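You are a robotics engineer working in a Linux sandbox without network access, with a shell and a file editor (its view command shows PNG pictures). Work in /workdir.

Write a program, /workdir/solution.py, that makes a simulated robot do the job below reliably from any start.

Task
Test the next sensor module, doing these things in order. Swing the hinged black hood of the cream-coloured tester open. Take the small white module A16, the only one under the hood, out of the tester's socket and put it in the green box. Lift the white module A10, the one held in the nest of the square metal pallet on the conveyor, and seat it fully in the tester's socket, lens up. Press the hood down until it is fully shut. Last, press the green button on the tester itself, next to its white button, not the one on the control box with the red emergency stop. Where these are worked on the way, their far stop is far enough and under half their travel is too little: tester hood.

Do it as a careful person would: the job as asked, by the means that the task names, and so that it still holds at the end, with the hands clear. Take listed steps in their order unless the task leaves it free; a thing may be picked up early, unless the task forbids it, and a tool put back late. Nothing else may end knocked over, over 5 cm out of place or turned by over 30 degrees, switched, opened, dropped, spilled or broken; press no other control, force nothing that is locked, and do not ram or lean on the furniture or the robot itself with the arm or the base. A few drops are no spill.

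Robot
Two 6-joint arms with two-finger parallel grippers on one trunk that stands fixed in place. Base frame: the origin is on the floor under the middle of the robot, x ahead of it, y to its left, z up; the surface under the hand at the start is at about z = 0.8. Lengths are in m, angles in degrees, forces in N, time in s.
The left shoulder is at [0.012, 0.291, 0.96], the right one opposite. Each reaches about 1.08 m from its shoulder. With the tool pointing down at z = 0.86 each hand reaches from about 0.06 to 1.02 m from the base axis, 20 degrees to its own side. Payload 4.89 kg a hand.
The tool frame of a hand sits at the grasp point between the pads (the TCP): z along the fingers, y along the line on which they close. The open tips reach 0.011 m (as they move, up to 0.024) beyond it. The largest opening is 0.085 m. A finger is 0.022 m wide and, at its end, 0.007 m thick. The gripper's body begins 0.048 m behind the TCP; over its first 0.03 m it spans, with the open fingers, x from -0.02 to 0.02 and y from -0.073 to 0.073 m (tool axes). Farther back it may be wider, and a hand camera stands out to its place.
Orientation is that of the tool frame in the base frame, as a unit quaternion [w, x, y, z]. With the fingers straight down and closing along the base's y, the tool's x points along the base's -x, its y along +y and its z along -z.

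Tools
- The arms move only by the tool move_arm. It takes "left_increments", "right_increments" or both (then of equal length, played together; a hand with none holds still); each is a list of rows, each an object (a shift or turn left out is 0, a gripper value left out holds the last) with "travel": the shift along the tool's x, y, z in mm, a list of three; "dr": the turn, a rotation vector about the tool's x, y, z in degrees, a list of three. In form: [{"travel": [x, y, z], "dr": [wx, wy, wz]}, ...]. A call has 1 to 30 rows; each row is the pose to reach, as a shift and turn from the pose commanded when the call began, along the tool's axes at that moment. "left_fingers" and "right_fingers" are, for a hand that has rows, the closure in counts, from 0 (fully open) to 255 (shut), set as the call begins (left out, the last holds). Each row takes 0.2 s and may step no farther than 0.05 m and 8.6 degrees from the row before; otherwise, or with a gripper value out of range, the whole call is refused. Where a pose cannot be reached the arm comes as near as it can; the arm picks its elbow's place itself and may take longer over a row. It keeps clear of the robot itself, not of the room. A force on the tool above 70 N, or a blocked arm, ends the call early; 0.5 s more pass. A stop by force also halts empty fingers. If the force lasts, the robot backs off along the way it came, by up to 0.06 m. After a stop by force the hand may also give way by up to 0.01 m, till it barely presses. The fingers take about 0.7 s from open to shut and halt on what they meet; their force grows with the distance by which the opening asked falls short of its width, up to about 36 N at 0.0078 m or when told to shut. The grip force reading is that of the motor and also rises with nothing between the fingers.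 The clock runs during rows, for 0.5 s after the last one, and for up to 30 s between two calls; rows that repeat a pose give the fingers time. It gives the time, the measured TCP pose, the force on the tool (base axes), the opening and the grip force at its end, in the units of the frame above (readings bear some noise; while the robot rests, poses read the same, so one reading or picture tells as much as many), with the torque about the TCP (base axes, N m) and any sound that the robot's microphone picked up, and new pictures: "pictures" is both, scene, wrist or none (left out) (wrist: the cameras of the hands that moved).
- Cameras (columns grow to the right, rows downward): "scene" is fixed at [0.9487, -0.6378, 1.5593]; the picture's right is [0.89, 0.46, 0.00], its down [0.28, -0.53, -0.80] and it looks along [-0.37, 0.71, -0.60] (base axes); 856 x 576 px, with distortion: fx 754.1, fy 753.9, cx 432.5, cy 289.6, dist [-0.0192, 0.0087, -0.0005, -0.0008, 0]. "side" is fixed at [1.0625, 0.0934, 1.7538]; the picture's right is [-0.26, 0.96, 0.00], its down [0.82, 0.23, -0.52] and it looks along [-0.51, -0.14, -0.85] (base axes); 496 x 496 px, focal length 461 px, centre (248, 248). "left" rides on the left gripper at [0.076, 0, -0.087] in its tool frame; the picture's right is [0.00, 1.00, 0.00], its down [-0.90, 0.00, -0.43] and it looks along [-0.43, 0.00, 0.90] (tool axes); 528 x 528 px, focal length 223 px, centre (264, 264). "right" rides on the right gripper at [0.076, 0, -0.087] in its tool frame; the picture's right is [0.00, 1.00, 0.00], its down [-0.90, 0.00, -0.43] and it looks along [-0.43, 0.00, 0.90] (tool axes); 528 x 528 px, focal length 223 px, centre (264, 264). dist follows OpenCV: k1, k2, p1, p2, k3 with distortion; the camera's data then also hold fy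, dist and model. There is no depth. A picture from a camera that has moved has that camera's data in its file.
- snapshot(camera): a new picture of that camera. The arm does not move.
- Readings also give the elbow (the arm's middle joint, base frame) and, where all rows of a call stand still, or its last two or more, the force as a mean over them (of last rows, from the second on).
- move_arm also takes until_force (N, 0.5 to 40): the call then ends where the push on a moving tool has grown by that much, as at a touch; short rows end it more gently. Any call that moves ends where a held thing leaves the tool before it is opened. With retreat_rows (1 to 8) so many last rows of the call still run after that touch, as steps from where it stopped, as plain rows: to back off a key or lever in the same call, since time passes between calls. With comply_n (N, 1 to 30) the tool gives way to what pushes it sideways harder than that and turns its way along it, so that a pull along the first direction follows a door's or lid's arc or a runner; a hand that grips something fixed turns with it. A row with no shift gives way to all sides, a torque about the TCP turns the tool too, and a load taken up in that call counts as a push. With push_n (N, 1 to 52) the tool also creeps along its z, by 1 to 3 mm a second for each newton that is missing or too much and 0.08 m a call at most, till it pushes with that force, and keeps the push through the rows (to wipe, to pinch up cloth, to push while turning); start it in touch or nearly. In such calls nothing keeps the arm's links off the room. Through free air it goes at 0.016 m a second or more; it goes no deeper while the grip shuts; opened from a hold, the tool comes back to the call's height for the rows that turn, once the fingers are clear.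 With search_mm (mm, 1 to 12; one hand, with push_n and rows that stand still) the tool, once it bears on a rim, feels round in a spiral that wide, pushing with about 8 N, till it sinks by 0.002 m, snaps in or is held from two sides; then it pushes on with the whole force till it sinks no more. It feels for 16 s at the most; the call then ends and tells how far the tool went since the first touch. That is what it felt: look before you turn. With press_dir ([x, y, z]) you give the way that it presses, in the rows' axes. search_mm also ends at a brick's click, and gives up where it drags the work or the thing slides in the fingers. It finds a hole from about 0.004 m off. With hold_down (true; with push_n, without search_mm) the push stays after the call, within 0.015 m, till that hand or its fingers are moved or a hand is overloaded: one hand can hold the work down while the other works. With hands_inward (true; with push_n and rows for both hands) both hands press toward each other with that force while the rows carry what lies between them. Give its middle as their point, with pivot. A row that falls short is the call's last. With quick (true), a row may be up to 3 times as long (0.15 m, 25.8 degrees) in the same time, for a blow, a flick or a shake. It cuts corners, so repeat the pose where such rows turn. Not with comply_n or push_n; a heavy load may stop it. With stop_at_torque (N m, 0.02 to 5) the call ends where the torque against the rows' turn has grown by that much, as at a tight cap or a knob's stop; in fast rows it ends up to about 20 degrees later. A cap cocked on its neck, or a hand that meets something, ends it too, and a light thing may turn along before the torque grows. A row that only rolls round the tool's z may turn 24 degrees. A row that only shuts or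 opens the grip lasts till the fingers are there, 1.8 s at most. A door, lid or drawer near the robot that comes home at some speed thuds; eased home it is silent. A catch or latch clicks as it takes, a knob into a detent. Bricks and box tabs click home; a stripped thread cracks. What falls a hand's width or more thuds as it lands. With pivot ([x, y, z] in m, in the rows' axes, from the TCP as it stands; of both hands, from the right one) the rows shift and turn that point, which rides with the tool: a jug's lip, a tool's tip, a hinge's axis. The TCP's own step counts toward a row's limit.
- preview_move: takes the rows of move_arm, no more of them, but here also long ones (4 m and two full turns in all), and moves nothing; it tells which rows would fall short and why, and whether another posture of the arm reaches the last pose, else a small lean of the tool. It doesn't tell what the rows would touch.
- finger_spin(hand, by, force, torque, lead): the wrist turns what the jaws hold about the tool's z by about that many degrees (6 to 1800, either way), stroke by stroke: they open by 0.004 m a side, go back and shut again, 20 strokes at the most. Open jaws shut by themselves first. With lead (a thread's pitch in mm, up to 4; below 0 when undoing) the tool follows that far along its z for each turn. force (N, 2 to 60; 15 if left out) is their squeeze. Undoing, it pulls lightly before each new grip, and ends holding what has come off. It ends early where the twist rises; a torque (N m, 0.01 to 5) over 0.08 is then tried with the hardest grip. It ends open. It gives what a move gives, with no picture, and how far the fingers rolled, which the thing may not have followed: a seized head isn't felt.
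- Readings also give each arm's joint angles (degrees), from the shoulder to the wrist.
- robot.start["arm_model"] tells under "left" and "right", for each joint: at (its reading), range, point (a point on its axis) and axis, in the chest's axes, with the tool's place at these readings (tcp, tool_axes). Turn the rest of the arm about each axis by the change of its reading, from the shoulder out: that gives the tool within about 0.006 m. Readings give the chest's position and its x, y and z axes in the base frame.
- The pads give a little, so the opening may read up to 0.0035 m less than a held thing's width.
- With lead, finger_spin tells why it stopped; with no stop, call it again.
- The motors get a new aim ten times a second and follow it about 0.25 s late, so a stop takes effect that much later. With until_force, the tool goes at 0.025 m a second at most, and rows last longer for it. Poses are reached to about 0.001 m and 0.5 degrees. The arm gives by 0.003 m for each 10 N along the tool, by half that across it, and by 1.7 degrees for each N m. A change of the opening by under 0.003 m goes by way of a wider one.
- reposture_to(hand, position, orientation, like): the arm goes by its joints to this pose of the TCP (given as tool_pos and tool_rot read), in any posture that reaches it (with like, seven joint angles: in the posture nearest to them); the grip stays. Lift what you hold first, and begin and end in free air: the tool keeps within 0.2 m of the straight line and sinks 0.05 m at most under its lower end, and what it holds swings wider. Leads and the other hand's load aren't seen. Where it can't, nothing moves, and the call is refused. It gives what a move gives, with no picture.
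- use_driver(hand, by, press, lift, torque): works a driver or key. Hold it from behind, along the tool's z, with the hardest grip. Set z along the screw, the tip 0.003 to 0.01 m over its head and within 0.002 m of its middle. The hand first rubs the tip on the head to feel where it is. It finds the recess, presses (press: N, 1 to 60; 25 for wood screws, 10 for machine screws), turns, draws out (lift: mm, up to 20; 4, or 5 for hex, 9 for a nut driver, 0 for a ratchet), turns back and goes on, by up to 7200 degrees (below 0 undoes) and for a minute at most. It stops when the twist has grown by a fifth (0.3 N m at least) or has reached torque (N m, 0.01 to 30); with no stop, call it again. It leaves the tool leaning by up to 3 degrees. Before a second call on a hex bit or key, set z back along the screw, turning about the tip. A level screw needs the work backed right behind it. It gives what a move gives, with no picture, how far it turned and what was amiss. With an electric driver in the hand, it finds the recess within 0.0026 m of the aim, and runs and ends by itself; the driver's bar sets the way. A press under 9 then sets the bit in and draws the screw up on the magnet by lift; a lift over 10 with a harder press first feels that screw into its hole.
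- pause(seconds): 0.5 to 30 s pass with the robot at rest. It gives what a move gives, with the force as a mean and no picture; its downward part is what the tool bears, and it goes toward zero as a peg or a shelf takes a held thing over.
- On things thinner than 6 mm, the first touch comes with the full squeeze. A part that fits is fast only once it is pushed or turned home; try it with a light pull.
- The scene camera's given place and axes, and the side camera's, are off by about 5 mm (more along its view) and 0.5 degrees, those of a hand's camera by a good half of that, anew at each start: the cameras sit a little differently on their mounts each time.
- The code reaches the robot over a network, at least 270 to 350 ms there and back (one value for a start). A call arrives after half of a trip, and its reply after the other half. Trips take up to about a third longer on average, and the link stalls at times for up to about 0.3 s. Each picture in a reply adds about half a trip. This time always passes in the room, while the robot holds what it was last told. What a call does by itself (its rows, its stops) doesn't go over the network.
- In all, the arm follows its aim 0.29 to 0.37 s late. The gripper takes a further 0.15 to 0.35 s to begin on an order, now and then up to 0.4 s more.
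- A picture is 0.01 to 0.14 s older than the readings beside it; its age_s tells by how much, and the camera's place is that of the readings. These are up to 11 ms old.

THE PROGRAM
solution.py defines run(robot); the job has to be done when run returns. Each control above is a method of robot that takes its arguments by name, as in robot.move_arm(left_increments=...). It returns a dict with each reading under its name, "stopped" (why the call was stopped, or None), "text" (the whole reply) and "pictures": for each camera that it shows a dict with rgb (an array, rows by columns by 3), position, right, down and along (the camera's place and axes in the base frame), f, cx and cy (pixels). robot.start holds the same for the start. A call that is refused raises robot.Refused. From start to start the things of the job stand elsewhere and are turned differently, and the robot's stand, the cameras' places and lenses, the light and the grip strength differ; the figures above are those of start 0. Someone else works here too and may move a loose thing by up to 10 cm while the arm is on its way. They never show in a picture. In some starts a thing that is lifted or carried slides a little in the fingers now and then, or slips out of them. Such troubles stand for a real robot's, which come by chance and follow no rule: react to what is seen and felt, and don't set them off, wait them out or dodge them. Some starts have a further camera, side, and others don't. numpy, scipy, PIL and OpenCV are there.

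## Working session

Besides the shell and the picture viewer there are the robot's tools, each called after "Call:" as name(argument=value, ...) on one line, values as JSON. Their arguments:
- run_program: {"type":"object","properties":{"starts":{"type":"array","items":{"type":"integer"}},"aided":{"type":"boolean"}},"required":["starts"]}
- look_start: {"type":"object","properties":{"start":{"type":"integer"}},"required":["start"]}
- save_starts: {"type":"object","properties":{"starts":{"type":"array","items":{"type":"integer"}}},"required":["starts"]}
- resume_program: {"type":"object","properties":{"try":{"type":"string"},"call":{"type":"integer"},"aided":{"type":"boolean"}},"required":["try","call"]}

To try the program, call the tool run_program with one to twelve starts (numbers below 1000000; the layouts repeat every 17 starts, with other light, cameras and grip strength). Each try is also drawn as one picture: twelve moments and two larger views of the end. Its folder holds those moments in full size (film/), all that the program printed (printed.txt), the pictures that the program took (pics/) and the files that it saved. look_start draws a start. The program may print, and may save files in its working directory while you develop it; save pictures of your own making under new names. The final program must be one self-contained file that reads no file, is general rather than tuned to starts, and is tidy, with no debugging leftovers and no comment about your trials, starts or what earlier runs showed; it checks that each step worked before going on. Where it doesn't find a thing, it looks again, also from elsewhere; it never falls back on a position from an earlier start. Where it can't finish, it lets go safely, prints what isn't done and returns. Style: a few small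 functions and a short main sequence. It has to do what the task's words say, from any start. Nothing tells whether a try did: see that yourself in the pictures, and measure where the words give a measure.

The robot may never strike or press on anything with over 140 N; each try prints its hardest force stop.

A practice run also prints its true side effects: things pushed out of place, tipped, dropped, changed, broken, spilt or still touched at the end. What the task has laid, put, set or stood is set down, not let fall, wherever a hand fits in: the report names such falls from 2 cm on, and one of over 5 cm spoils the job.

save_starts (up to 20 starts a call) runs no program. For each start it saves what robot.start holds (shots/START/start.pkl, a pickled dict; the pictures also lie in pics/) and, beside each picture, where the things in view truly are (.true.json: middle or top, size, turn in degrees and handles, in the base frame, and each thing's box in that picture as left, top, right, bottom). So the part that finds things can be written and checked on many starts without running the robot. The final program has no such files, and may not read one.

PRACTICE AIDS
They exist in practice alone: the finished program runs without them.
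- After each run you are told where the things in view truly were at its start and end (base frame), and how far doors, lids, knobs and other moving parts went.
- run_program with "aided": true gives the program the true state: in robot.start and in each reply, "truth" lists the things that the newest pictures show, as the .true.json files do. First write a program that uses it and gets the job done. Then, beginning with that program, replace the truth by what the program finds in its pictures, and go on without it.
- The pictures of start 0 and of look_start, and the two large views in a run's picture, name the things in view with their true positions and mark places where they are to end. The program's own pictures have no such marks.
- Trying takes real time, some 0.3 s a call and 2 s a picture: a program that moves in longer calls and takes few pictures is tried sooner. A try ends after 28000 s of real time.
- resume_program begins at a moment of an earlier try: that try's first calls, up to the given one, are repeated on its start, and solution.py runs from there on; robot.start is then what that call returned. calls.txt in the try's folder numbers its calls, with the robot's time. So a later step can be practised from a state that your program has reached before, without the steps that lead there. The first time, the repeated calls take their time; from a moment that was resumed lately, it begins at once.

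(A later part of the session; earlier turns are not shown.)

View /workdir/dev/a.png

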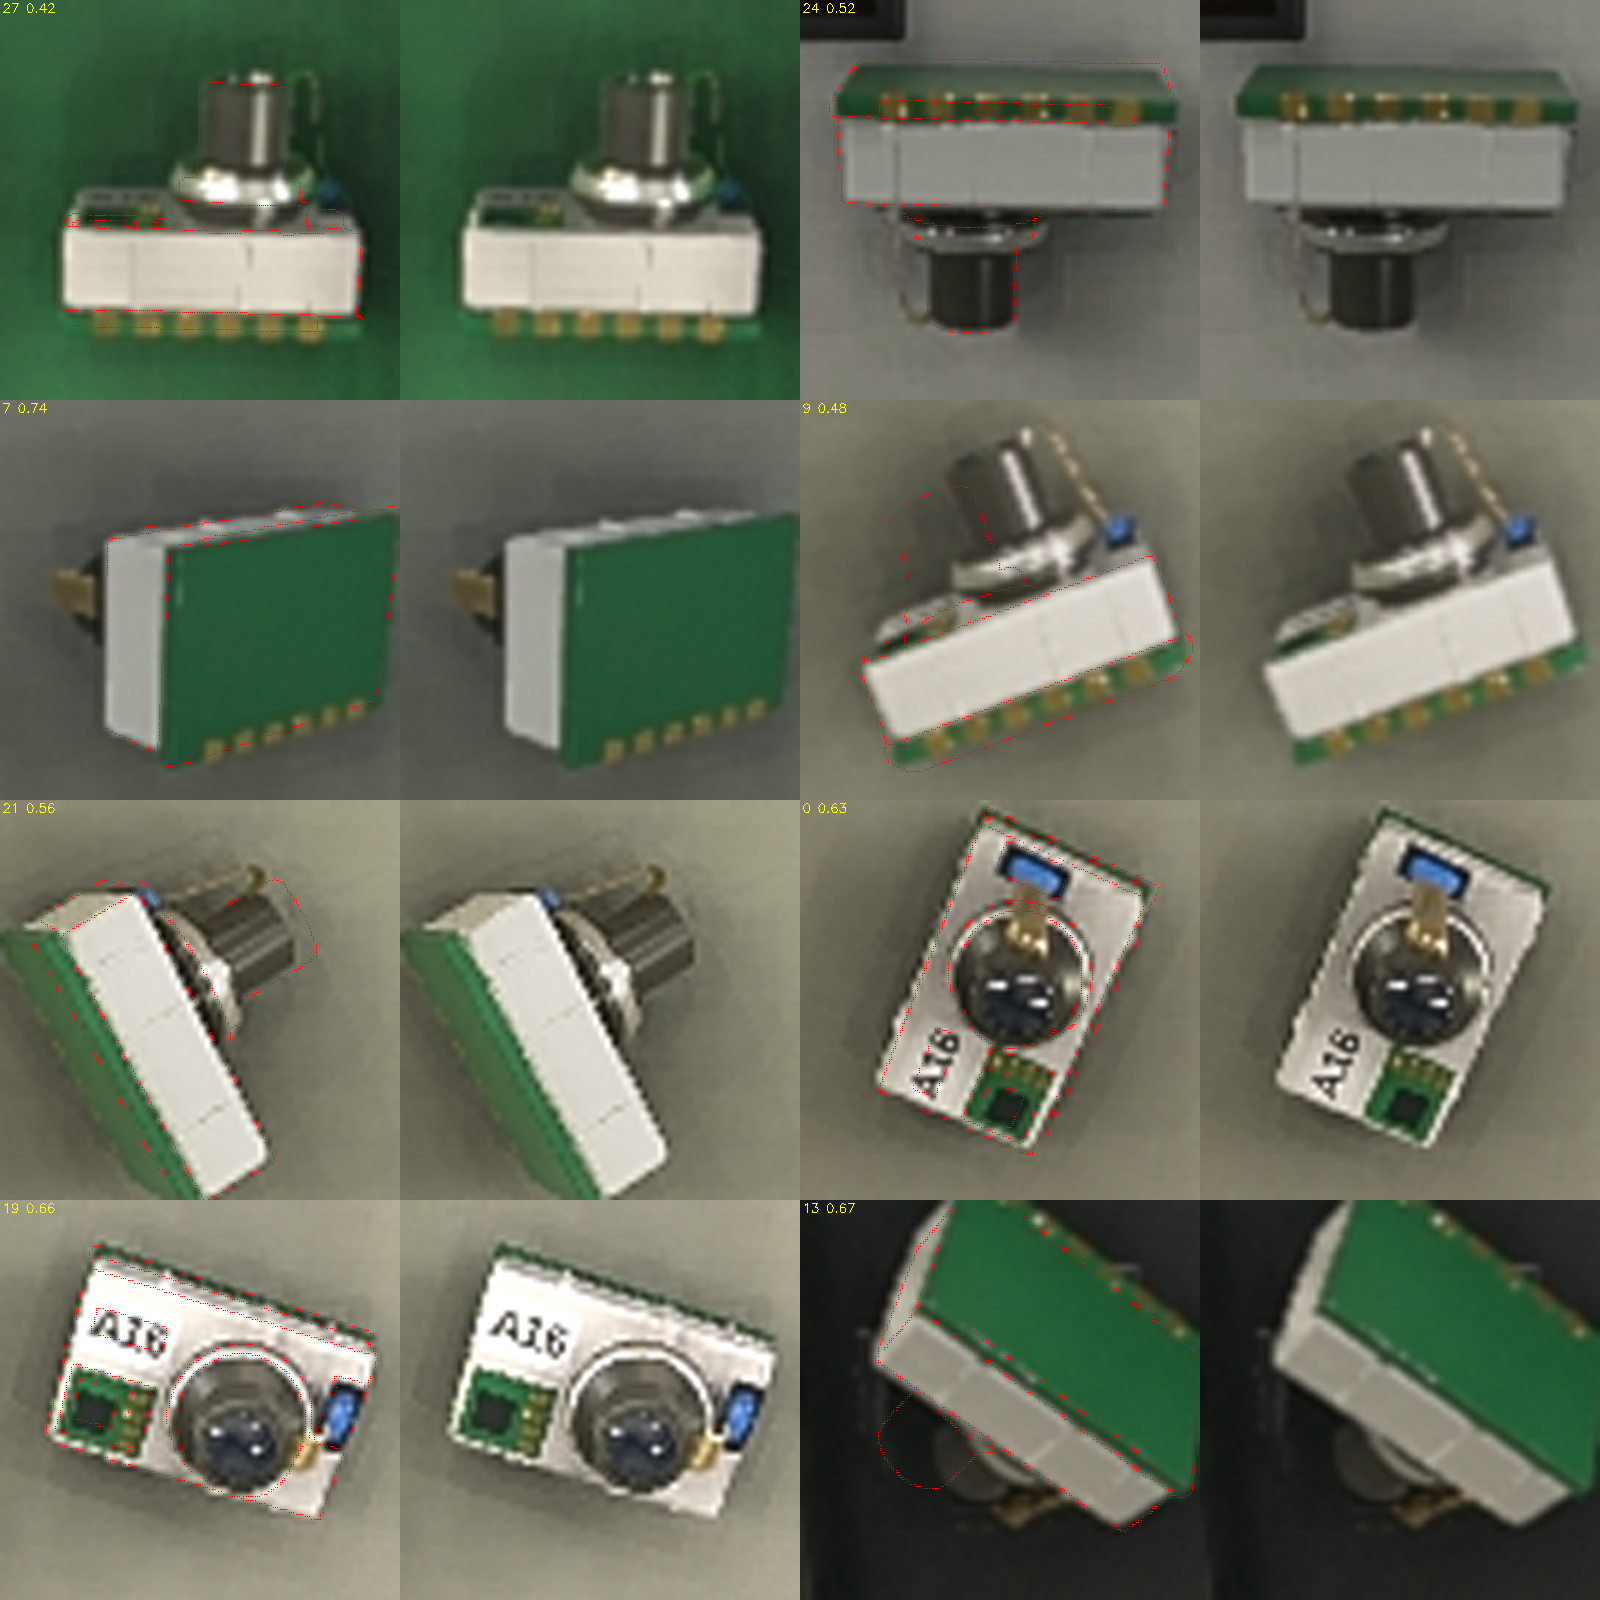

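```bash
cd /workdir/dev; ls -la; cat vis.py
```

```text
total 14508
drwxr-xr-x 2 agent agent    4096 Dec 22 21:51 .
drwxr-xr-x 7 agent agent    4096 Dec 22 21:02 ..
-rw-r--r-- 1 agent agent 2254708 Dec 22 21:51 a.png
-rw-r--r-- 1 agent agent    1926 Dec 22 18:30 armmodel.py
-rw-r--r-- 1 agent agent    2415 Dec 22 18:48 ba.py
-rw-r--r-- 1 agent agent    2157 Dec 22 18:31 base.py
-rw-r--r-- 1 agent agent    2342 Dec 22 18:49 cal.py
-rw-r--r-- 1 agent agent    2114 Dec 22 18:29 common.py
-rw-r--r-- 1 agent agent    4656 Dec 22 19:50 dbg.py
-rw-r--r-- 1 agent agent    1013 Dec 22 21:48 ds.py
-rw-r--r-- 1 agent agent    1074 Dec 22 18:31 e1.py
-rw-r--r-- 1 agent agent    1341 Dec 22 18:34 e2.py
-rw-r--r-- 1 agent agent    2956 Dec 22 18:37 e3.py
-rw-r--r-- 1 agent agent    2299 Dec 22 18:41 e4.py
-rw-r--r-- 1 agent agent    3352 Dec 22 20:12 gather.py
-rw-r--r-- 1 agent agent     850 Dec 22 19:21 inhand.py
-rw-r--r-- 1 agent agent    1728 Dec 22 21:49 lk.py
-rw-r--r-- 1 agent agent 4404078 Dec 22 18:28 m0.png
-rw-r--r-- 1 agent agent 3584857 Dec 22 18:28 m12.png
-rw-r--r-- 1 agent agent 4378220 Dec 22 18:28 m6.png
-rw-r--r-- 1 agent agent    7557 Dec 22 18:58 main1.py
-rw-r--r-- 1 agent agent    9073 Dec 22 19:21 main2.py
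-rw-r--r-- 1 agent agent   21288 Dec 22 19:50 main3.py
-rwxr-xr-x 1 agent agent     288 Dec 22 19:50 mk.sh
-rw-r--r-- 1 agent agent     655 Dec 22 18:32 mont.py
-rw-r--r-- 1 agent agent    1416 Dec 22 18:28 summ.py
-rw-r--r-- 1 agent agent    1296 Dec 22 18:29 t1.py
-rw-r--r-- 1 agent agent     407 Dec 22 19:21 t10.py
-rw-r--r-- 1 agent agent     663 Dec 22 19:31 t11.py
-rw-r--r-- 1 agent agent    1290 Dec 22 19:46 t12.py
-rw-r--r-- 1 agent agent    1171 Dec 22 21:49 t13.py
-rw-r--r-- 1 agent agent     508 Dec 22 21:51 t14.py
-rw-r--r-- 1 agent agent    1041 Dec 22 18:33 t2.py
-rw-r--r-- 1 agent agent    1291 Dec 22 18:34 t3.py
-rw-r--r-- 1 agent agent    1031 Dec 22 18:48 t4.py
-rw-r--r-- 1 agent agent     940 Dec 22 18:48 t5.py
-rw-r--r-- 1 agent agent     881 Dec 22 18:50 t6.py
-rw-r--r-- 1 agent agent     399 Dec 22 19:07 t7.py
-rw-r--r-- 1 agent agent    1051 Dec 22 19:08 t8.py
-rw-r--r-- 1 agent agent     682 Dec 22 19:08 t9.py
-rw-r--r-- 1 agent agent    1052 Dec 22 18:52 tv.py
-rw-r--r-- 1 agent agent    1059 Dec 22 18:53 tv2.py
-rw-r--r-- 1 agent agent    2581 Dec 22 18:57 tv3.py
-rw-r--r-- 1 agent agent   14126 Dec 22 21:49 vis.py
-rw-r--r-- 1 agent agent   11910 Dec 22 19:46 vis_old.py
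import contextlib
import itertools
from collections import namedtuple

import cv2
import numpy as np
from scipy.spatial.transform import Rotation, Slerp

MM = 0.001
X, Y, Z = np.eye(3)


def turn(axis, degrees):
    return Rotation.from_rotvec(np.radians(degrees) * axis)


class Pose(namedtuple("Pose", "pos rot score", defaults=[1.0])):
    """Place and orientation of a thing, with how well the pictures bear it out."""

    def at(self, *mm):
        return self.pos + self.rot.apply(np.array(mm, float) * MM)

    def local(self, points):
        return self.rot.inv().apply(points - self.pos)

    def raised(self, mm):
        return Pose(self.pos + mm * MM * Z, self.rot)

    @property
    def tilt(self):
        return np.degrees(np.arccos(np.clip(self.rot.apply(Z)[2], -1, 1)))

    @property
    def yaw(self):
        x, y, _ = self.rot.apply(Y)
        return np.degrees(np.arctan2(-x, y))


# ---------------------------------------------------------------- what the things look like
# Shapes are lists of blocks and studs, in mm. The tester's origin is the middle of its socket's top,
# the box's is on the bench, and the others have theirs in the middle of the module that they hold.
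Solid = namedtuple("Solid", "low high top side round")


def block(x0, x1, y0, y1, z0, z1, top, side=None):
    return Solid(np.array([x0, y0, z0]) * MM, np.array([x1, y1, z1]) * MM, top, side or top, False)


def stud(x, y, radius, z0, z1, top, side=None):
    return block(x - radius, x + radius, y - radius, y + radius, z0, z1, top, side)._replace(round=True)


BENCH, CREAM, BLACK, STEEL = (130, 130, 112), (190, 186, 178), (36, 38, 38), (125, 122, 110)
BRASS, GREEN, WHITE, OLIVE = (165, 145, 75), (35, 110, 55), (165, 160, 160), (120, 116, 90)
RIM, SHADE = (160, 156, 125), (70, 68, 50)
MODULE = [
    block(-11, 11, -17, 17, -13, -11.4, (35, 90, 48)),
    block(-11.2, -9.6, -12, 13, -13, -11.3, (100, 85, 45)),
    block(-9.6, 10.2, -16.5, 16.5, -11.4, -2.2, WHITE, (120, 116, 112)),
    block(-8, -0.2, 6, 15.5, -3, -2.1, (35, 75, 45)),
    block(-7.5, -0.7, 6.3, 8.3, -3, -2, (120, 115, 55)),
    block(-6, -1.6, 9.8, 14.3, -3, -1.7, BLACK),
    block(3.7, 6.5, 6.5, 14.5, -3, -2.1, (110, 108, 108)),
    block(-0.5, 7, -16, -12.7, -3, -0.5, (40, 70, 130), (30, 40, 70)),
    stud(0, -3.7, 8, -3, 0.5, (130, 126, 120), WHITE),
    stud(0, -3.7, 7, 0, 3, (55, 52, 46)),
    stud(0, -3.7, 5, 3, 13.5, (45, 45, 48), (55, 52, 46)),
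]
SHUT_TESTER = [
    block(-176, 52, -80, 80, -45, -44, BENCH),
    block(-156, 52, -68.5, 68.5, -44, -4, CREAM, (150, 146, 138)),
    block(-107, -80, -62, 5.5, -4, -2, (32, 26, 22)),
    block(-99, -87.5, -55, -2, -3, -1.9, (130, 105, 60)),
    stud(-130, -50, 11, -4, 0, STEEL),
    stud(-130, -50, 8, 0, 3, (40, 135, 70)),
    stud(-130, -17, 11, -4, 0, STEEL),
    stud(-130, -17, 8, 0, 3, CREAM),
    stud(-122, 37, 11, -4, 4, BLACK),
    block(-134, -110, 34, 40, 4, 14, BLACK),
    block(-33, 33, -43, 43, -4, 39, (48, 50, 52), BLACK),
    block(-62.5, -55.5, -28, 28, 24.5, 31.5, STEEL),
    block(-59, -33, -29.5, -22.5, 24.5, 31.5, STEEL),
    block(-59, -33, 22.5, 29.5, 24.5, 31.5, STEEL),
]
SOCKET = [
    block(-30, 28, -38, 38, -18, -17, CREAM),
    block(-21.3, 21.3, -29.3, 29.3, -17, -13, BLACK),
    block(-16, -12.3, -12.5, 12.5, -13, -10, BRASS),
    block(12.3, 16, -12.5, 12.5, -13, -10, BRASS),
    block(-9.5, 9.5, -22, -18.5, -13, -10, BRASS),
    block(-9.5, 9.5, 18.5, 22, -13, -10, BRASS),
]
NEST = MODULE + [
    block(-24, -20, -30, 30, -13, -4, RIM),
    block(-20, -8.5, -30, 30, -14, -13, (62, 60, 45)),
    block(-8.5, 13, -30, 30, -14, -13, (105, 105, 78)),
    block(12.5, 20, -30, 30, -13, -4, (125, 125, 95), (80, 78, 58)),
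]
PALLET = MODULE + [
    block(-40, 75, -90, 100, -73, -72, BLACK),
    block(-45, 75, -65, 75, -43, -29, OLIVE),
    block(-24, 20, -60, 77, -29, -13, (100, 96, 72)),
    block(-24, -19, -60, 77, -13, -4, RIM, SHADE),
    block(12, 20, -39, 42, -13, -4, RIM, SHADE),
    block(-24, 12, -60, -39, -13, -4, RIM, SHADE),
    block(-24, 12, 42, 77, -13, -4, RIM, SHADE),
    block(-95, -46, -68, 100, -8, 7, (215, 208, 200), OLIVE),
    block(-90, -55, -110, -76, -38, -13, BLACK),
    stud(52, 16, 8, -29, 1, (55, 52, 45)),
]
BOX = [
    block(-62, 62, -78, 78, -1, 0, BENCH),
    block(-42, 42, -57.5, 57.5, 0, 2, GREEN),
    block(-42, -40, -57.5, 57.5, 0, 34, GREEN),
    block(40, 42, -57.5, 57.5, 0, 34, GREEN),
    block(-42, 42, -57.5, -55.5, 0, 34, GREEN),
    block(-42, 42, 55.5, 57.5, 0, 34, GREEN),
]


# ---------------------------------------------------------------- seeing
def tones(rgb):
    """Lightness and two hues; exposure and colour cast only add a constant to them."""
    mix = np.array([[1 / 3, 1.3, 0.5], [1 / 3, -1.3, 0.5], [1 / 3, 0, -1]], np.float32)
    return np.log(np.asarray(rgb, np.float32) + 25) @ mix


def render(shape, pose, eye, across, spacing):
    """What an eye sees of a shape, on a square raster along `across`: points, colours and coverage."""
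    eye, across, upward = pose.local(eye), pose.rot.inv().apply(across), np.abs(pose.rot.inv().apply(Z)).argmax()
    low, high = np.min([s.low for s in shape], 0), np.max([s.high for s in shape], 0)
    ticks = np.arange(-1, 1, spacing / (0.6 * np.linalg.norm(high - low))) * 0.6 * np.linalg.norm(high - low)
    rays = (low + high) / 2 - eye + np.stack(np.meshgrid(ticks, ticks), -1) @ across + 1e-9
    depth, colour = np.full(rays.shape[:2], np.inf), np.zeros_like(rays)
    for solid in shape:
        ends = (np.array([solid.low, solid.high]) - eye)[:, None, None] / rays
        near, far = ends.min(0), ends.max(0)
        if solid.round:
            off, a = (eye - (solid.low + solid.high) / 2)[:2], (rays[..., :2] ** 2).sum(2)
            b = rays[..., :2] @ off / a
            half = np.sqrt(np.maximum(b * b - (off @ off - ((solid.high - solid.low)[0] / 2) ** 2) / a, 0))
            near[..., :2], far[..., :2] = (-b - half)[..., None], (-b + half)[..., None]
        meet = near.max(2)
        hit = (meet < far.min(2)) & (meet < depth)
        depth[hit] = meet[hit]
        colour[hit] = np.where((near[hit].argmax(1) == upward)[:, None], solid.top, solid.side)
    covered = np.isfinite(depth)
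    points = (eye + rays * np.where(covered, depth, 1)[..., None]) @ pose.rot.as_matrix().T + pose.pos
    return points, colour, covered


def edges(image, blur):
    """How the tones change across each pixel, and the direction of that change whatever its sign."""
    smooth = cv2.GaussianBlur(image, (0, 0), blur)
    u, v = (blur * np.gradient(smooth, axis=axis) for axis in (1, 0))
    power = (u * u + v * v).sum(2, keepdims=True) + EPS ** 2
    return np.dstack([u / np.sqrt(power), v / np.sqrt(power), ((u * u - v * v) / power).sum(2), (2 * u * v / power).sum(2)])
EPS = 0.07

class View:
    """A picture with its camera's geometry, in which shapes are matched by their tones."""

    def __init__(self, picture, shift=0.0):
        self.tones = tones(picture["rgb"])
        self.eye = np.array(picture["position"], float) + shift
        self.axes = np.array([picture[k] for k in ("right", "down", "along")], float)
        self.focal = np.array([picture["f"], picture.get("fy", picture["f"])], np.float32)
        self.centre = np.array([picture["cx"], picture["cy"]], np.float32) - 0.5
        self.dist = np.array(picture.get("dist", np.zeros(5)), np.float32)
        self.last_row = len(self.tones) - 1

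    def pixels(self, points, shifts=np.zeros((1, 3))):
        """Columns and rows of the points, one line for each shift of them all."""
        base, moved = ((points - self.eye) @ self.axes.T).astype(np.float32), (shifts @ self.axes.T).astype(np.float32)
        depth = np.maximum(base[:, 2] + moved[:, 2:], 0.01)
        x, y = (base[:, 0] + moved[:, :1]) / depth, (base[:, 1] + moved[:, 1:2]) / depth
        if self.dist.any():
            k1, k2, p1, p2, k3 = self.dist
            r = np.minimum(x * x + y * y, 2)
            gain = 1 + r * (k1 + r * (k2 + r * k3)) + 2 * p1 * y + 2 * p2 * x
            x, y = x * gain + p2 * r, y * gain + p1 * r
        return x * self.focal[0] + self.centre[0], y * self.focal[1] + self.centre[1]

    def image(self, point, detail):
        """The tones, with anything finer than `detail` at that point smoothed away."""
        pixels = detail * self.focal[0] / np.linalg.norm(point - self.eye)
        return cv2.GaussianBlur(self.tones, (0, 0), max(0.6, 0.5 * float(pixels)))

    def template(self, shape, pose, detail):
        """Points on a shape, about `detail` apart, and what the image should hold at each."""
        sight = pose.pos - self.eye
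        across = turn(sight / np.linalg.norm(sight), 20).apply(np.linalg.svd(sight[None])[2][1:])
        points, colour, covered = render(shape, pose, self.eye, across, detail)
        return points[covered], tones(colour[covered])


class EdgeView(View):
    """A picture in which shapes are matched by their edges, whatever lies behind them."""

    def image(self, point, detail):
        return edges(self.tones, float(BL * detail * self.focal[0] / ((point - self.eye) @ self.axes[2])))

    def template(self, shape, pose, detail):
        points, colour, covered = render(shape, pose, self.eye, self.axes[:2], detail / 2)
        expected = np.mean([edges(tones(np.where(covered[..., None], colour, behind)), 2 * BL)
                            for behind in (BLACK, BENCH, CREAM, GREEN)], axis=0)
        near = cv2.dilate(covered.astype(np.uint8), np.ones((5, 5)))[::2, ::2] > 0
        return points[::2, ::2][near], expected[::2, ::2][near]
BL = 0.7

def likeness(view, image, points, expected, shifts):
    """Correlation of the picture with the expected tones, for each shift of the points."""
    scores = []
    for some in np.array_split(shifts, 1 + len(shifts) * len(points) // 200000):
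        u, v = view.pixels(points, some)
        inside = ((u > 0) & (u < image.shape[1] - 1) & (v > 0) & (v < view.last_row)).astype(np.float32)
        found = cv2.remap(image, u, v, cv2.INTER_LINEAR) * inside[..., None]
        count = inside.sum(1) + 1e-3
        sum_f, sum_e = (inside[:, None] @ found)[:, 0], inside @ expected
        flat = found.reshape(len(some), -1)
        both = flat @ expected.ravel() - (sum_f * sum_e).sum(1) / count
        var_f = np.einsum("ij,ij->i", flat, flat) - (sum_f ** 2).sum(1) / count
        var_e = inside @ (expected ** 2).sum(1) - (sum_e ** 2).sum(1) / count
        spread = np.sqrt((np.abs(var_f) + 0.004 * count) * (np.abs(var_e) + 1e-3))
        scores.append(both / spread * np.minimum(1, count / (0.75 * len(points))))
    return np.concatenate(scores)


def grid(reach, step):
    return np.array(list(itertools.product(*[np.arange(-(r // step), r // step + 1) * step for r in reach])))


def refine(views, shape, pose, detail, free=(X, Y), axes=(Z,)):
    """Climb to the nearest best match in the views, shifting along `free` and turning about `axes`."""
    images = [view.image(pose.pos, detail) for view in views]
    moves = np.array(list(itertools.product((0, -1, 1), repeat=len(free)))) @ np.array(free)
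    for step in detail * np.array([2, 1, 1, 0.5, 0.25, 0.1]):
        seen = [view.template(shape, pose, detail) for view in views]
        seen = [(pose.local(points), expected) for points, expected in seen]
        angle = np.degrees(step / np.sqrt((seen[0][0] ** 2).sum(1).mean()))
        turns = [turn(Z, 0)] + [turn(axis, a) for axis in axes for a in (-angle, angle)]
        for _ in range(6):
            scores = np.mean([[likeness(view, image, pose.pos + (t * pose.rot).apply(arms), expected, moves * step) for t in turns]
                              for view, image, (arms, expected) in zip(views, images, seen)], axis=0)
            i, j = np.unravel_index(scores.argmax(), scores.shape)
            pose = Pose(pose.pos + moves[j] * step, turns[i] * pose.rot, scores[i, j])
            if i == j == 0:
                break
    return pose


def search(view, shape, centre, reach, rotations, step, detail, axes=(Z,)):
    """Best match of a shape that rests within `reach` (x, y) of a point."""
    image, shifts, found = view.image(centre, 1.4 * step), grid((*reach, 0), step), []
    for rot in rotations:
        points, expected = view.template(shape, Pose(centre, rot), 1.4 * step)
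        scores = likeness(view, image, points, expected, shifts)
        for _ in range(3):
            best = scores.argmax()
            found.append(Pose(centre + shifts[best], rot, scores[best]))
            scores[np.linalg.norm(shifts - shifts[best], axis=1) < 4 * step] = -1
    found.sort(key=lambda pose: -pose.score)
    return max((refine([view], shape, pose, detail, axes=axes) for pose in found[:4]), key=lambda pose: pose.score)


def yaws(first, last, step):
    return [turn(Z, a) for a in np.arange(first, last + 1, step)]


def camera_offset(picture, tool, opening):
    """Where a hand's camera really sits (tool axes), from the grey edges of the open pads."""
    view, half = View(picture), opening / MM / 2
    bright, dark = [], []
    for side in (-1, 1):
        for z in np.linspace(-24, 4, 12):
            bright.append((11, side * (half + 1.9), z))
            dark.append((11, side * (half + 0.5), z))
        for z in np.linspace(-24, -5, 12):
            bright.append((11, side * (half + 5.7), z))
            dark.append((11, side * (half + 7.1), z))
        for y in side * np.linspace(half + 2.4, half + 5.2, 6):
            bright += [(11, y, -25.7), (11, y, 5.8)]
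            dark += [(11, y, -27.3), (11, y, 8.2)]
    at_tip = np.array(bright)[:, 2] > 5
    light = cv2.GaussianBlur(view.tones[..., 0], (0, 0), 0.7)
    offset = np.zeros(3)
    for reach, step in (((9, 9, 14), 1), ((1, 1, 1.5), 0.125)):
        offsets = offset + grid(reach, step) * MM
        a, b = (cv2.remap(light, *view.pixels(np.array([tool.at(*p) for p in edge]), -tool.rot.apply(offsets)), cv2.INTER_LINEAR)
                for edge in (bright, dark))
        scores = np.tanh(np.where(at_tip, np.abs(a - b), a - b) / 0.4).mean(1)
        offset = offsets[scores.argmax()]
    return offset, scores.max()
```

```bash
cd /workdir/dev; cat main3.py
```

```text
def find(name, least, views, shape, *where):
    """Search one view after another until the shape matches at least that well."""
    for view in views:
        pose = search(view, shape, *where)
        if pose.score >= least:
            return pose
    raise Unfinished(f"{name} is not to be seen")


def wording(view, tester):
    """The tester's display as it reads now."""
    points = tester.at(-93.5, -28, -2) + tester.rot.apply(grid((7, 28, 0), 0.5) * MM)
    return points, cv2.remap(view.blurred(points[0], 0.0015), *view.pixels(points), cv2.INTER_LINEAR)[0]


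def shows(view, word):
    points, expected = word
    return likeness(view, view.blurred(points[0], 0.0015), points, expected, grid((3, 3, 0), 0.5) * MM).max() > 0.8


def resting_places(tester):
    """Where the middle of a loose module may be: on the bench, the tester or the conveyor."""
    x, y, _ = (grid((370, 450, 0), 5) + (-70, 250, 0)).T
    z = np.select([x > 108, (x > -156) & (x < 52) & (np.abs(y) < 69)], [105, 9], -32)
    return tester.pos + tester.rot.apply(np.stack([x, y, z], 1) * MM)


def changes(before, after, places):
    """Up to three of the places at which two pictures from one spot differ, the strongest first."""
    old, new = (cv2.GaussianBlur(view.tones, (0, 0), 1) for view in (before, after))
    new -= np.median(new - old, axis=(0, 1))
    slack = np.ones((5, 5), np.uint8)
    change = np.maximum(np.maximum(new - cv2.dilate(old, slack), cv2.erode(old, slack) - new), 0).sum(2)
    strength = cv2.remap(cv2.GaussianBlur(change, (0, 0), 6), *after.pixels(places), cv2.INTER_LINEAR)[0]
    for _ in range(3):
        if strength.max() > 0.05:
            place = places[strength.argmax()]
            strength[np.linalg.norm(places - place, axis=1) < 0.04] = 0
            yield place


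def loose_module(view, guess):
    tilts = [turn(Y, a) for a in (0, 30, -30, 90, -90, 130, -130)] + [turn(X, a) for a in (90, -90, 145, -145)]
    return search(view, LOOSE, guess, (0.016, 0.016), [yaw * tilt for tilt in tilts for yaw in yaws(0, 330, 30)],
                  0.002, 0.0009, (X, Y, Z))


LOOSE = MODULE + [block(-14, 14, -20, 20, -16, 16, BENCH, kind="backdrop")]

# ---------------------------------------------------------------- moving
FULL_OPEN = 0.0852
MODULE_SIZE = np.array([20.5, 34, 26.5]) * MM


class Unfinished(Exception):
    """A step could not be done; the message says why."""


class Lost(Exception):
    """The module is not in the fingers, though it should be."""


def above(point, yaw=0.0, lean=0.0, spin=0.0):
    """Tool pose at a point, fingers down, its body leaning by `lean` towards the heading `yaw`."""
    return Pose(np.array(point, float), turn(Z, yaw) * turn(Y, lean) * turn(Z, spin) * turn(Y, 180))


def over(thing, x, y, z):
    return above(thing.at(x, y, z), thing.yaw)


def wrap(degrees):
    return (degrees + 180) % 360 - 180


class Hand:
    """An arm with its gripper and camera; `load` is the pose of the held module in the tool's frame."""

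    def __init__(self, robot, side):
        self.robot, self.side, self.reply, self.load = robot, side, robot.start, None
        self.offset, _ = camera_offset(robot.start["pictures"][side], self.tool, self.opening)
        self.aim = self.tool

    @property
    def tool(self):
        w, x, y, z = self.reply[f"{self.side}_tool_rot"]
        return Pose(np.array(self.reply[f"{self.side}_tool_pos"], float), Rotation.from_quat([x, y, z, w]))

    @property
    def opening(self):
        return self.reply[f"{self.side}_opening"]

    @property
    def module(self):
        return Pose(self.tool.at(*self.load.pos / MM), self.tool.rot * self.load.rot)

    def play(self, poses, width=None, **options):
        """One call of the arm, a row for each pose; True if it ended at a touch."""
        options[f"{self.side}_increments"] = [
            {"travel": (self.aim.local(p.pos) / MM).tolist(),
             "dr": np.degrees((self.aim.rot.inv() * p.rot).as_rotvec()).tolist()} for p in poses]
        if width is not None:
            options[f"{self.side}_fingers"] = int(round(255 * (1 - width / FULL_OPEN)))
        self.reply = self.robot.move_arm(**options)
        stopped = self.reply["stopped"] or ""
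        self.aim = self.tool if stopped else poses[-1]
        if self.load and (self.opening < 0.005 or "left the tool" in stopped):
            raise Lost
        if stopped and "until_force" not in options:
            raise Unfinished(stopped)
        return bool(stopped)

    def move(self, *way, step=0.03, **options):
        """Go through the poses on straight lines; True if that ended at a touch."""
        poses, last = [], self.aim
        for pose in way:
            swing = np.degrees((last.rot.inv() * pose.rot).magnitude())
            count = int(max(1, np.ceil(np.linalg.norm(pose.pos - last.pos) / step), np.ceil(swing / 7)))
            blend = Slerp([0, 1], Rotation.concatenate([last.rot, pose.rot]))
            poses += [Pose(last.pos + (pose.pos - last.pos) * t, blend(t)) for t in np.arange(1, count + 1) / count]
            last = pose
        poses += [last] * 2
        return any(self.play(poses[i:i + 30], **options) for i in range(0, len(poses), 30))

    def touch(self, pose, force=5, step=0.003):
        return self.move(pose, step=step, until_force=force)

    def settle(self, pose, **options):
        """Go to a pose in free air and take out what the arm misses it by."""
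        for _ in range(3):
            self.move(pose, **options)
            if np.linalg.norm(self.tool.pos - pose.pos) < 0.7 * MM:
                return
            self.aim = Pose(self.tool.pos, self.aim.rot)

    def rise(self, mm):
        self.move(self.aim.raised(mm), step=0.012)

    def fingers(self, width):
        self.play([self.aim] * 4, width)

    def release(self):
        self.load = None
        self.fingers(min(FULL_OPEN, self.opening + 0.01))
        self.rise(45)

    def look(self, clear_from=22):
        """A picture of the hand's camera, without the rows from `clear_from` mm along the fingers back."""
        reply = self.robot.snapshot(camera=self.side)
        view = View(reply["pictures"][self.side], self.tool.rot.apply(self.offset))
        view.last_row = view.pixels(self.tool.at(11, 0, clear_from)[None])[1].item()
        return view

    def views(self, *poses, clear_from=22):
        for pose in poses:
            self.move(pose)
            yield self.look(clear_from)

    def sight_load(self, direction):
        """Measure the held module's place along one direction; gives how far it was off."""
        seen = refine([self.look(-20)], MODULE, self.module, 0.0007, (direction,), ())
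        shift = np.linalg.norm(seen.pos - self.module.pos)
        self.load = Pose(self.tool.local(seen.pos), self.load.rot)
        return shift


class Route:
    """A line of stops (mm from the socket) between which a hand can travel safely."""

    def __init__(self, hand, tester, stops):
        self.hand, self.tester, self.before = hand, tester, {}
        self.low = [over(tester, *stop) for stop in stops]
        self.high = [over(tester, x, y, max(z + 40, 155)) for x, y, z in stops]

    def distance(self, stop, point):
        return np.linalg.norm((self.low[stop].pos - point)[:2])

    def nearest(self, point):
        return min(range(len(self.low)), key=lambda stop: self.distance(stop, point))

    def go(self, goal):
        """Go to a stop: low if the hand is loaded, else high and with open fingers."""
        here, stops = self.hand.aim, self.low if self.hand.load else self.high
        start = self.nearest(here.pos)
        way = stops[start:goal + 1] or stops[goal:start + 1][::-1]
        self.hand.move(here.raised(max(0, way[0].pos[2] - here.pos[2]) / MM), *way, width=None if self.hand.load else FULL_OPEN)

    def survey(self, *stops):
        """Keep a picture from these stops, against which a dropped module will stand out."""
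        for stop in stops:
            self.go(stop)
            self.before[stop] = self.hand.look(-20)

    def sightings(self, last_place):
        """Where a lost module may be: still at its last place, or where things have changed since the survey."""
        near = self.hand.aim.pos
        if np.linalg.norm((near - last_place)[:2]) < 0.05:
            yield last_place
        for stop in sorted(self.before, key=lambda stop: self.distance(stop, near)):
            self.go(stop)
            view = self.hand.look(-20)
            for place in changes(self.before[stop], view, resting_places(self.tester)):
                module = loose_module(view, place)
                x, y, _ = self.tester.local(module.pos) / MM
                behind_post = self.hand.side == "left" and -200 < x < 130 and 40 < y < 460
                if module.score > 0.4 and not behind_post:
                    self.go(self.nearest(module.pos))
                    yield module.pos

    def recover(self, last_place):
        """Find the module that the hand has lost."""
        if self.hand.load and self.hand.opening > 0.005:
            last_place = put_down(self.hand)
        self.hand.load = None
        for place in self.sightings(last_place):
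            with contextlib.suppress(Lost):
                return inspect(self.hand, place)
        raise Unfinished("the module is lost, or lies where the arm cannot get at it")


# ---------------------------------------------------------------- handling a module
def inspect(hand, guess):
    """The exact pose of the module near a point, from two close pictures."""
    hand.move(above(guess + (0, 0, max(0.07, hand.aim.pos[2] - guess[2]))), width=FULL_OPEN)
    first = next(hand.views(above(guess + (0, 0, 0.07)), clear_from=-20))
    rough = loose_module(first, guess)
    second = next(hand.views(above(rough.pos + (-0.045, 0, 0.07)), clear_from=-20))
    module = max((refine([first, second], LOOSE, pose, 0.0008, (X, Y, Z), (X, Y, Z))
                  for pose in (rough, loose_module(second, rough.pos))), key=lambda pose: pose.score)
    if module.score < 0.45:
        raise Lost
    return module


def heading(module):
    """Yaw of the hand that takes a module squarely; a fallen one then has its lens towards the camera."""
    x, y, _ = module.rot.apply(Z)
    return module.yaw if module.tilt < 45 else np.degrees(np.arctan2(-y, -x))


def pick(hand, module, back=0):
    """Close the fingers on a module, `back` mm behind its middle; squarely, or else as there is room."""
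    lowest = module.pos[2] - np.abs(module.rot.as_matrix()[2]) @ MODULE_SIZE / 2
    height = (module.at(0, 0, -7)[2] + lowest) / 2 + 0.024
    for yaw in wrap(heading(module) + np.array([0, 180, 90, -90])):
        if abs(yaw) > 100:
            continue
        grip = above((*module.at(-back, 0, 0)[:2], height), yaw)
        width = MODULE_SIZE[np.abs(module.rot.inv().apply(grip.rot.apply(Y))).argmax()]
        hand.settle(grip.raised(35), width=width + 0.012)
        hand.touch(grip, step=0.005)
        if hand.tool.pos[2] < height + 2 * MM:
            hand.fingers(0)
            if abs(hand.opening - width) < 1.5 * MM:
                hand.load = Pose(hand.tool.local(module.pos) * (1, 0, 1), hand.tool.rot.inv() * module.rot)
                hand.sight_load(grip.rot.apply(X))
                return hand.rise(12)
            hand.fingers(width + 0.012)
        hand.rise(40)
    raise Lost


def put_down(hand):
    """Lower the load until it rests, and let go; gives where it lies."""
    hand.touch(Pose(np.array([*hand.aim.pos[:2], BENCH_HEIGHT + 0.02]), hand.aim.rot), 4, 0.004)
    place = hand.module.pos
    hand.release()
    return place


def has_slid(hand):
    return abs(hand.opening - MODULE_SIZE[1]) > 2 * MM or hand.sight_load(Z) > 2 * MM


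def set_straight(route):
    """Lay a module that is held askew on the open bench, nearer to lens up and the right way round."""
    hand, spot = route.hand, route.low[BENCH_STOP]
    askew = wrap(heading(hand.module) - hand.tool.yaw)
    x, _, z = hand.load.rot.apply(Z)
    route.go(BENCH_STOP)
    if abs(askew) > 45:
        hand.move(above(spot.pos, -askew / 2))
    else:
        hand.move(above(spot.pos, 0, np.clip(np.degrees(np.arctan2(x, -z)), -30, 60)))
    place = put_down(hand)
    hand.move(spot.raised(30))
    return place


def carry_to_tester(route, box):
    """Bring the load in front of the socket; False if it has slid and is over a clear spot on the way."""
    for stop in range(max(BENCH_STOP, route.nearest(route.hand.aim.pos)), len(route.low)):
        if stop in REST_STOPS and route.distance(stop, box.pos) > 0.11:
            route.go(stop)
            if has_slid(route.hand):
                return False
    return True


def seat(hand, socket, loaded):
    """Lower the module until it is in the socket, trying a little aside where it lands on a guide."""
    hand.move(over(socket, 0, 0, 37))
    for x, y in ((0, 0), (2, 0), (-2, 0), (0, 2), (0, -2)):
        square = over(socket, x, y, 0)
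        goal = Pose(square.pos - square.rot.apply(hand.load.pos), square.rot)
        hand.settle(goal.raised(12))
        hand.touch(goal.raised(-6), 6, 0.002)
        hand.sight_load(Z)
        if hand.module.pos[2] < socket.pos[2] + 1.8 * MM and shows(hand.look(), loaded):
            break
    hand.release()


def is_seated(module, socket):
    return np.abs(socket.local(module.pos)).max() < 2.5 * MM and module.tilt < 5


def is_inside(module, box):
    return np.all(np.abs(box.local(module.pos)) < (0.035, 0.05, 0.03))


def handle(tester, angle, back=17):
    """Tool pose that holds the hood's handle with the hood open by that angle."""
    bar = tester.at(*(np.array([39, 0, 0]) + turn(Y, angle).apply([-98, 0, 28])))
    tool = above(bar, tester.yaw, -15, 90)
    return Pose(tool.at(0, 0, -back), tool.rot)


def swing_hood(hand, tester, first, last):
    """Lead the hood by its handle from one angle to another; True if the handle was held all the way."""
    hand.move(over(tester, -20, 0, 150), handle(tester, first, 55), width=0.019)
    hand.touch(handle(tester, first), 8, 0.005)
    hand.fingers(0)
    if 0.005 < hand.opening < 0.011:
        hand.move(*[handle(tester, a) for a in first + (last - first) * np.sin(np.linspace(0, np.pi / 2, 26)[1:])])
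    held = 0.005 < hand.opening < 0.011
    hand.fingers(0.018)
    hand.move(Pose(hand.aim.at(0, 0, -43), hand.aim.rot))
    hand.move(over(tester, -20, 0, 150))
    return held


def press(hand, tester, x, y, top, force):
    """Press with shut fingers on a spot of the tester; gives the height (mm) that the tips came down to."""
    hand.move(over(tester, x, y, 100), width=0)
    hand.settle(over(tester, x, y, top + 35))
    hand.touch(over(tester, x, y, top + 15), force, 0.002)
    reached = tester.local(hand.tool.at(0, 0, 24))[2] / MM
    hand.move(over(tester, x, y, 100))
    return reached


# ---------------------------------------------------------------- the job
BENCH_HEIGHT = 0.8
UNLOAD_STOPS = [(-220, 30, 45), (-160, 0, 50), (0, 0, 50)]
LOAD_STOPS = [(170, 470, 175), (50, 520, 170), (0, 520, 70), (-150, 520, 45), (-310, 520, 35), (-310, 300, 35),
              (-290, 80, 35), (-220, 10, 50), (-52, 0, 50)]
BENCH_STOP, REST_STOPS = 4, (4, 5, 8)
ROUNDS = 15


def find_tester(robot, left, right):
    pictures = robot.start["pictures"]
    views = (View(pictures[name]) for name in ("scene", "side", "right") if name in pictures)
    rough = find("the tester", 0.5, views, SHUT_TESTER, np.array([0.62, -0.05, BENCH_HEIGHT + 0.044]), (0.24, 0.4),
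                 yaws(-24, 24, 12), 0.008, 0.003)
    _, y, z = rough.local(left.tool.pos) / MM
    left.move(over(rough, -310, y, z), over(rough, -310, 520, 240))
    views = right.views(over(rough, -50, 0, 140), over(rough, 0, -40, 170), over(rough, -30, -80, 200))
    return find("the tester", 0.65, views, SHUT_TESTER, rough.pos, (0.04, 0.04), [rough.rot], 0.004, 0.0015)


def find_socket(hand, tester, shape):
    views = hand.views(over(tester, 0, 0, 70), over(tester, 10, 0, 100), over(tester, 10, -15, 80), clear_from=0)
    socket = find("the socket", 0.65, views, shape, tester.at(0, 0, 13), (0.012, 0.012), [tester.rot], 0.002, 0.0007)
    return Pose(socket.pos, tester.rot)


def find_box(hand, guess, reach):
    spots = [guess + offset for offset in ((0, 0, 0), (0.05, 0, 0.07), (0.05, -0.08, 0.1), (-0.02, 0.05, 0.12))]
    return find("the green box", 0.55, hand.views(*map(above, spots)), BOX, np.array([*guess[:2], BENCH_HEIGHT]),
                (reach, reach), yaws(-90, 60, 30), 0.008, 0.002)


def open_hood(hand, tester):
    if not any(swing_hood(hand, tester, 0, 103) for _ in range(3)):
        raise Unfinished("the fingers do not keep hold of the hood's handle")


def box_module(hand, box):
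    """Set the load down in the box, wherever that is by now; gives the box and the module's place."""
    for _ in range(4):
        hover = box.pos + 0.08 * Z
        box = find_box(hand, hover, 0.14)
        if np.linalg.norm((hand.aim.pos - box.pos)[:2]) < 0.008:
            break
    hand.move(above(box.pos + 0.08 * Z))
    return box, put_down(hand)


def unload(hand, tester, module):
    """Move the module from the socket to the green box; gives the box."""
    route = Route(hand, tester, UNLOAD_STOPS)
    route.go(0)
    box = find_box(hand, hand.aim.pos, 0.3)
    route.survey(0, 2)
    for _ in range(ROUNDS):
        try:
            pick(hand, module)
            route.go(0)
            box, place = box_module(hand, box)
            module = inspect(hand, place)
        except Lost:
            module = route.recover(module.pos)
        box = find_box(hand, box.pos + (0.03, 0, 0.12), 0.14)
        if is_inside(module, box):
            hand.move(over(tester, -200, 0, 155), over(tester, -120, -280, 200))
            return box
        hand.move(above(module.pos + 0.11 * Z))
    raise Unfinished("the module does not stay in the fingers")


def find_next_module(robot, hand, tester):
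    pictures = robot.start["pictures"]
    views = itertools.chain((View(pictures[name]) for name in ("scene", "side") if name in pictures),
                            hand.views(over(tester, 220, 440, 215)))
    rough = find("the pallet", 0.5, views, PALLET, tester.at(260, 420, 118), (0.13, 0.2), [tester.rot], 0.005, 0.002)
    views = hand.views(over(rough, 0, 0, 72), over(rough, 10, 15, 80), over(rough, -10, -15, 62), clear_from=0)
    module = find("the module in the nest", 0.45, views, NEST, rough.pos, (0.03, 0.03), [tester.rot], 0.002, 0.0006)
    return Pose(module.pos, tester.rot)


def load(robot, hand, tester, box, loaded):
    """Move the module from the pallet's nest into the socket."""
    route = Route(hand, tester, LOAD_STOPS)
    route.survey(5, 6, 8)
    socket = find_socket(hand, tester, SOCKET)
    route.survey(4, 2, 0)
    nest = module = find_next_module(robot, hand, tester)
    for _ in range(ROUNDS):
        try:
            pick(hand, module, 3 if np.linalg.norm(module.pos - nest.pos) < 0.005 else 0)
            if module.tilt > 10 or abs(wrap(heading(hand.module) - hand.tool.yaw)) > 45:
                module = inspect(hand, set_straight(route))
            elif not carry_to_tester(route, box):
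                module = inspect(hand, put_down(hand))
            else:
                seat(hand, socket, loaded)
                module = inspect(hand, socket.pos)
        except Lost:
            module = route.recover(module.pos)
        if is_seated(module, socket) and shows(hand.look(-20), loaded):
            return route.go(5)
    raise Unfinished("the module does not come to sit in the socket")


def shut_hood(hand, tester, ready):
    for _ in range(3):
        if swing_hood(hand, tester, 104, -1) or shows(hand.look(), ready):
            press(hand, tester, -22, 0, 39, 15)
            if shows(next(hand.views(over(tester, -60, 0, 100))), ready):
                return
    raise Unfinished("the tester does not report the hood shut")


def start_test(hand, tester, ready):
    for force in (12, 18, 24):
        press(hand, tester, -130, -50, 3, force)
        if not shows(next(hand.views(over(tester, -60, 0, 130))), ready):
            return
    raise Unfinished("the tester does not react to its green button")


def let_go(hand):
    with contextlib.suppress(Unfinished, Lost, hand.robot.Refused):
        if hand.load:
            put_down(hand)
        else:
            hand.release()


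def run(robot):
    left, right = Hand(robot, "left"), Hand(robot, "right")
    to_do = ["open the hood", "put A16 in the green box", "seat A10", "shut the hood", "press the green button"]
    try:
        tester = find_tester(robot, left, right)
        ready = wording(right.look(), tester)
        open_hood(right, tester)
        to_do.pop(0)
        tested = find_socket(right, tester, SOCKET + MODULE)
        loaded = wording(right.look(), tester)
        box = unload(right, tester, tested)
        to_do.pop(0)
        load(robot, left, tester, box, loaded)
        to_do.pop(0)
        shut_hood(right, tester, ready)
        to_do.pop(0)
        start_test(right, tester, ready)
        print("The job is done.")
    except (Unfinished, robot.Refused) as reason:
        let_go(left)
        let_go(right)
        print(f"Stopped: {reason}. Not done: {', '.join(to_do)}.")
```

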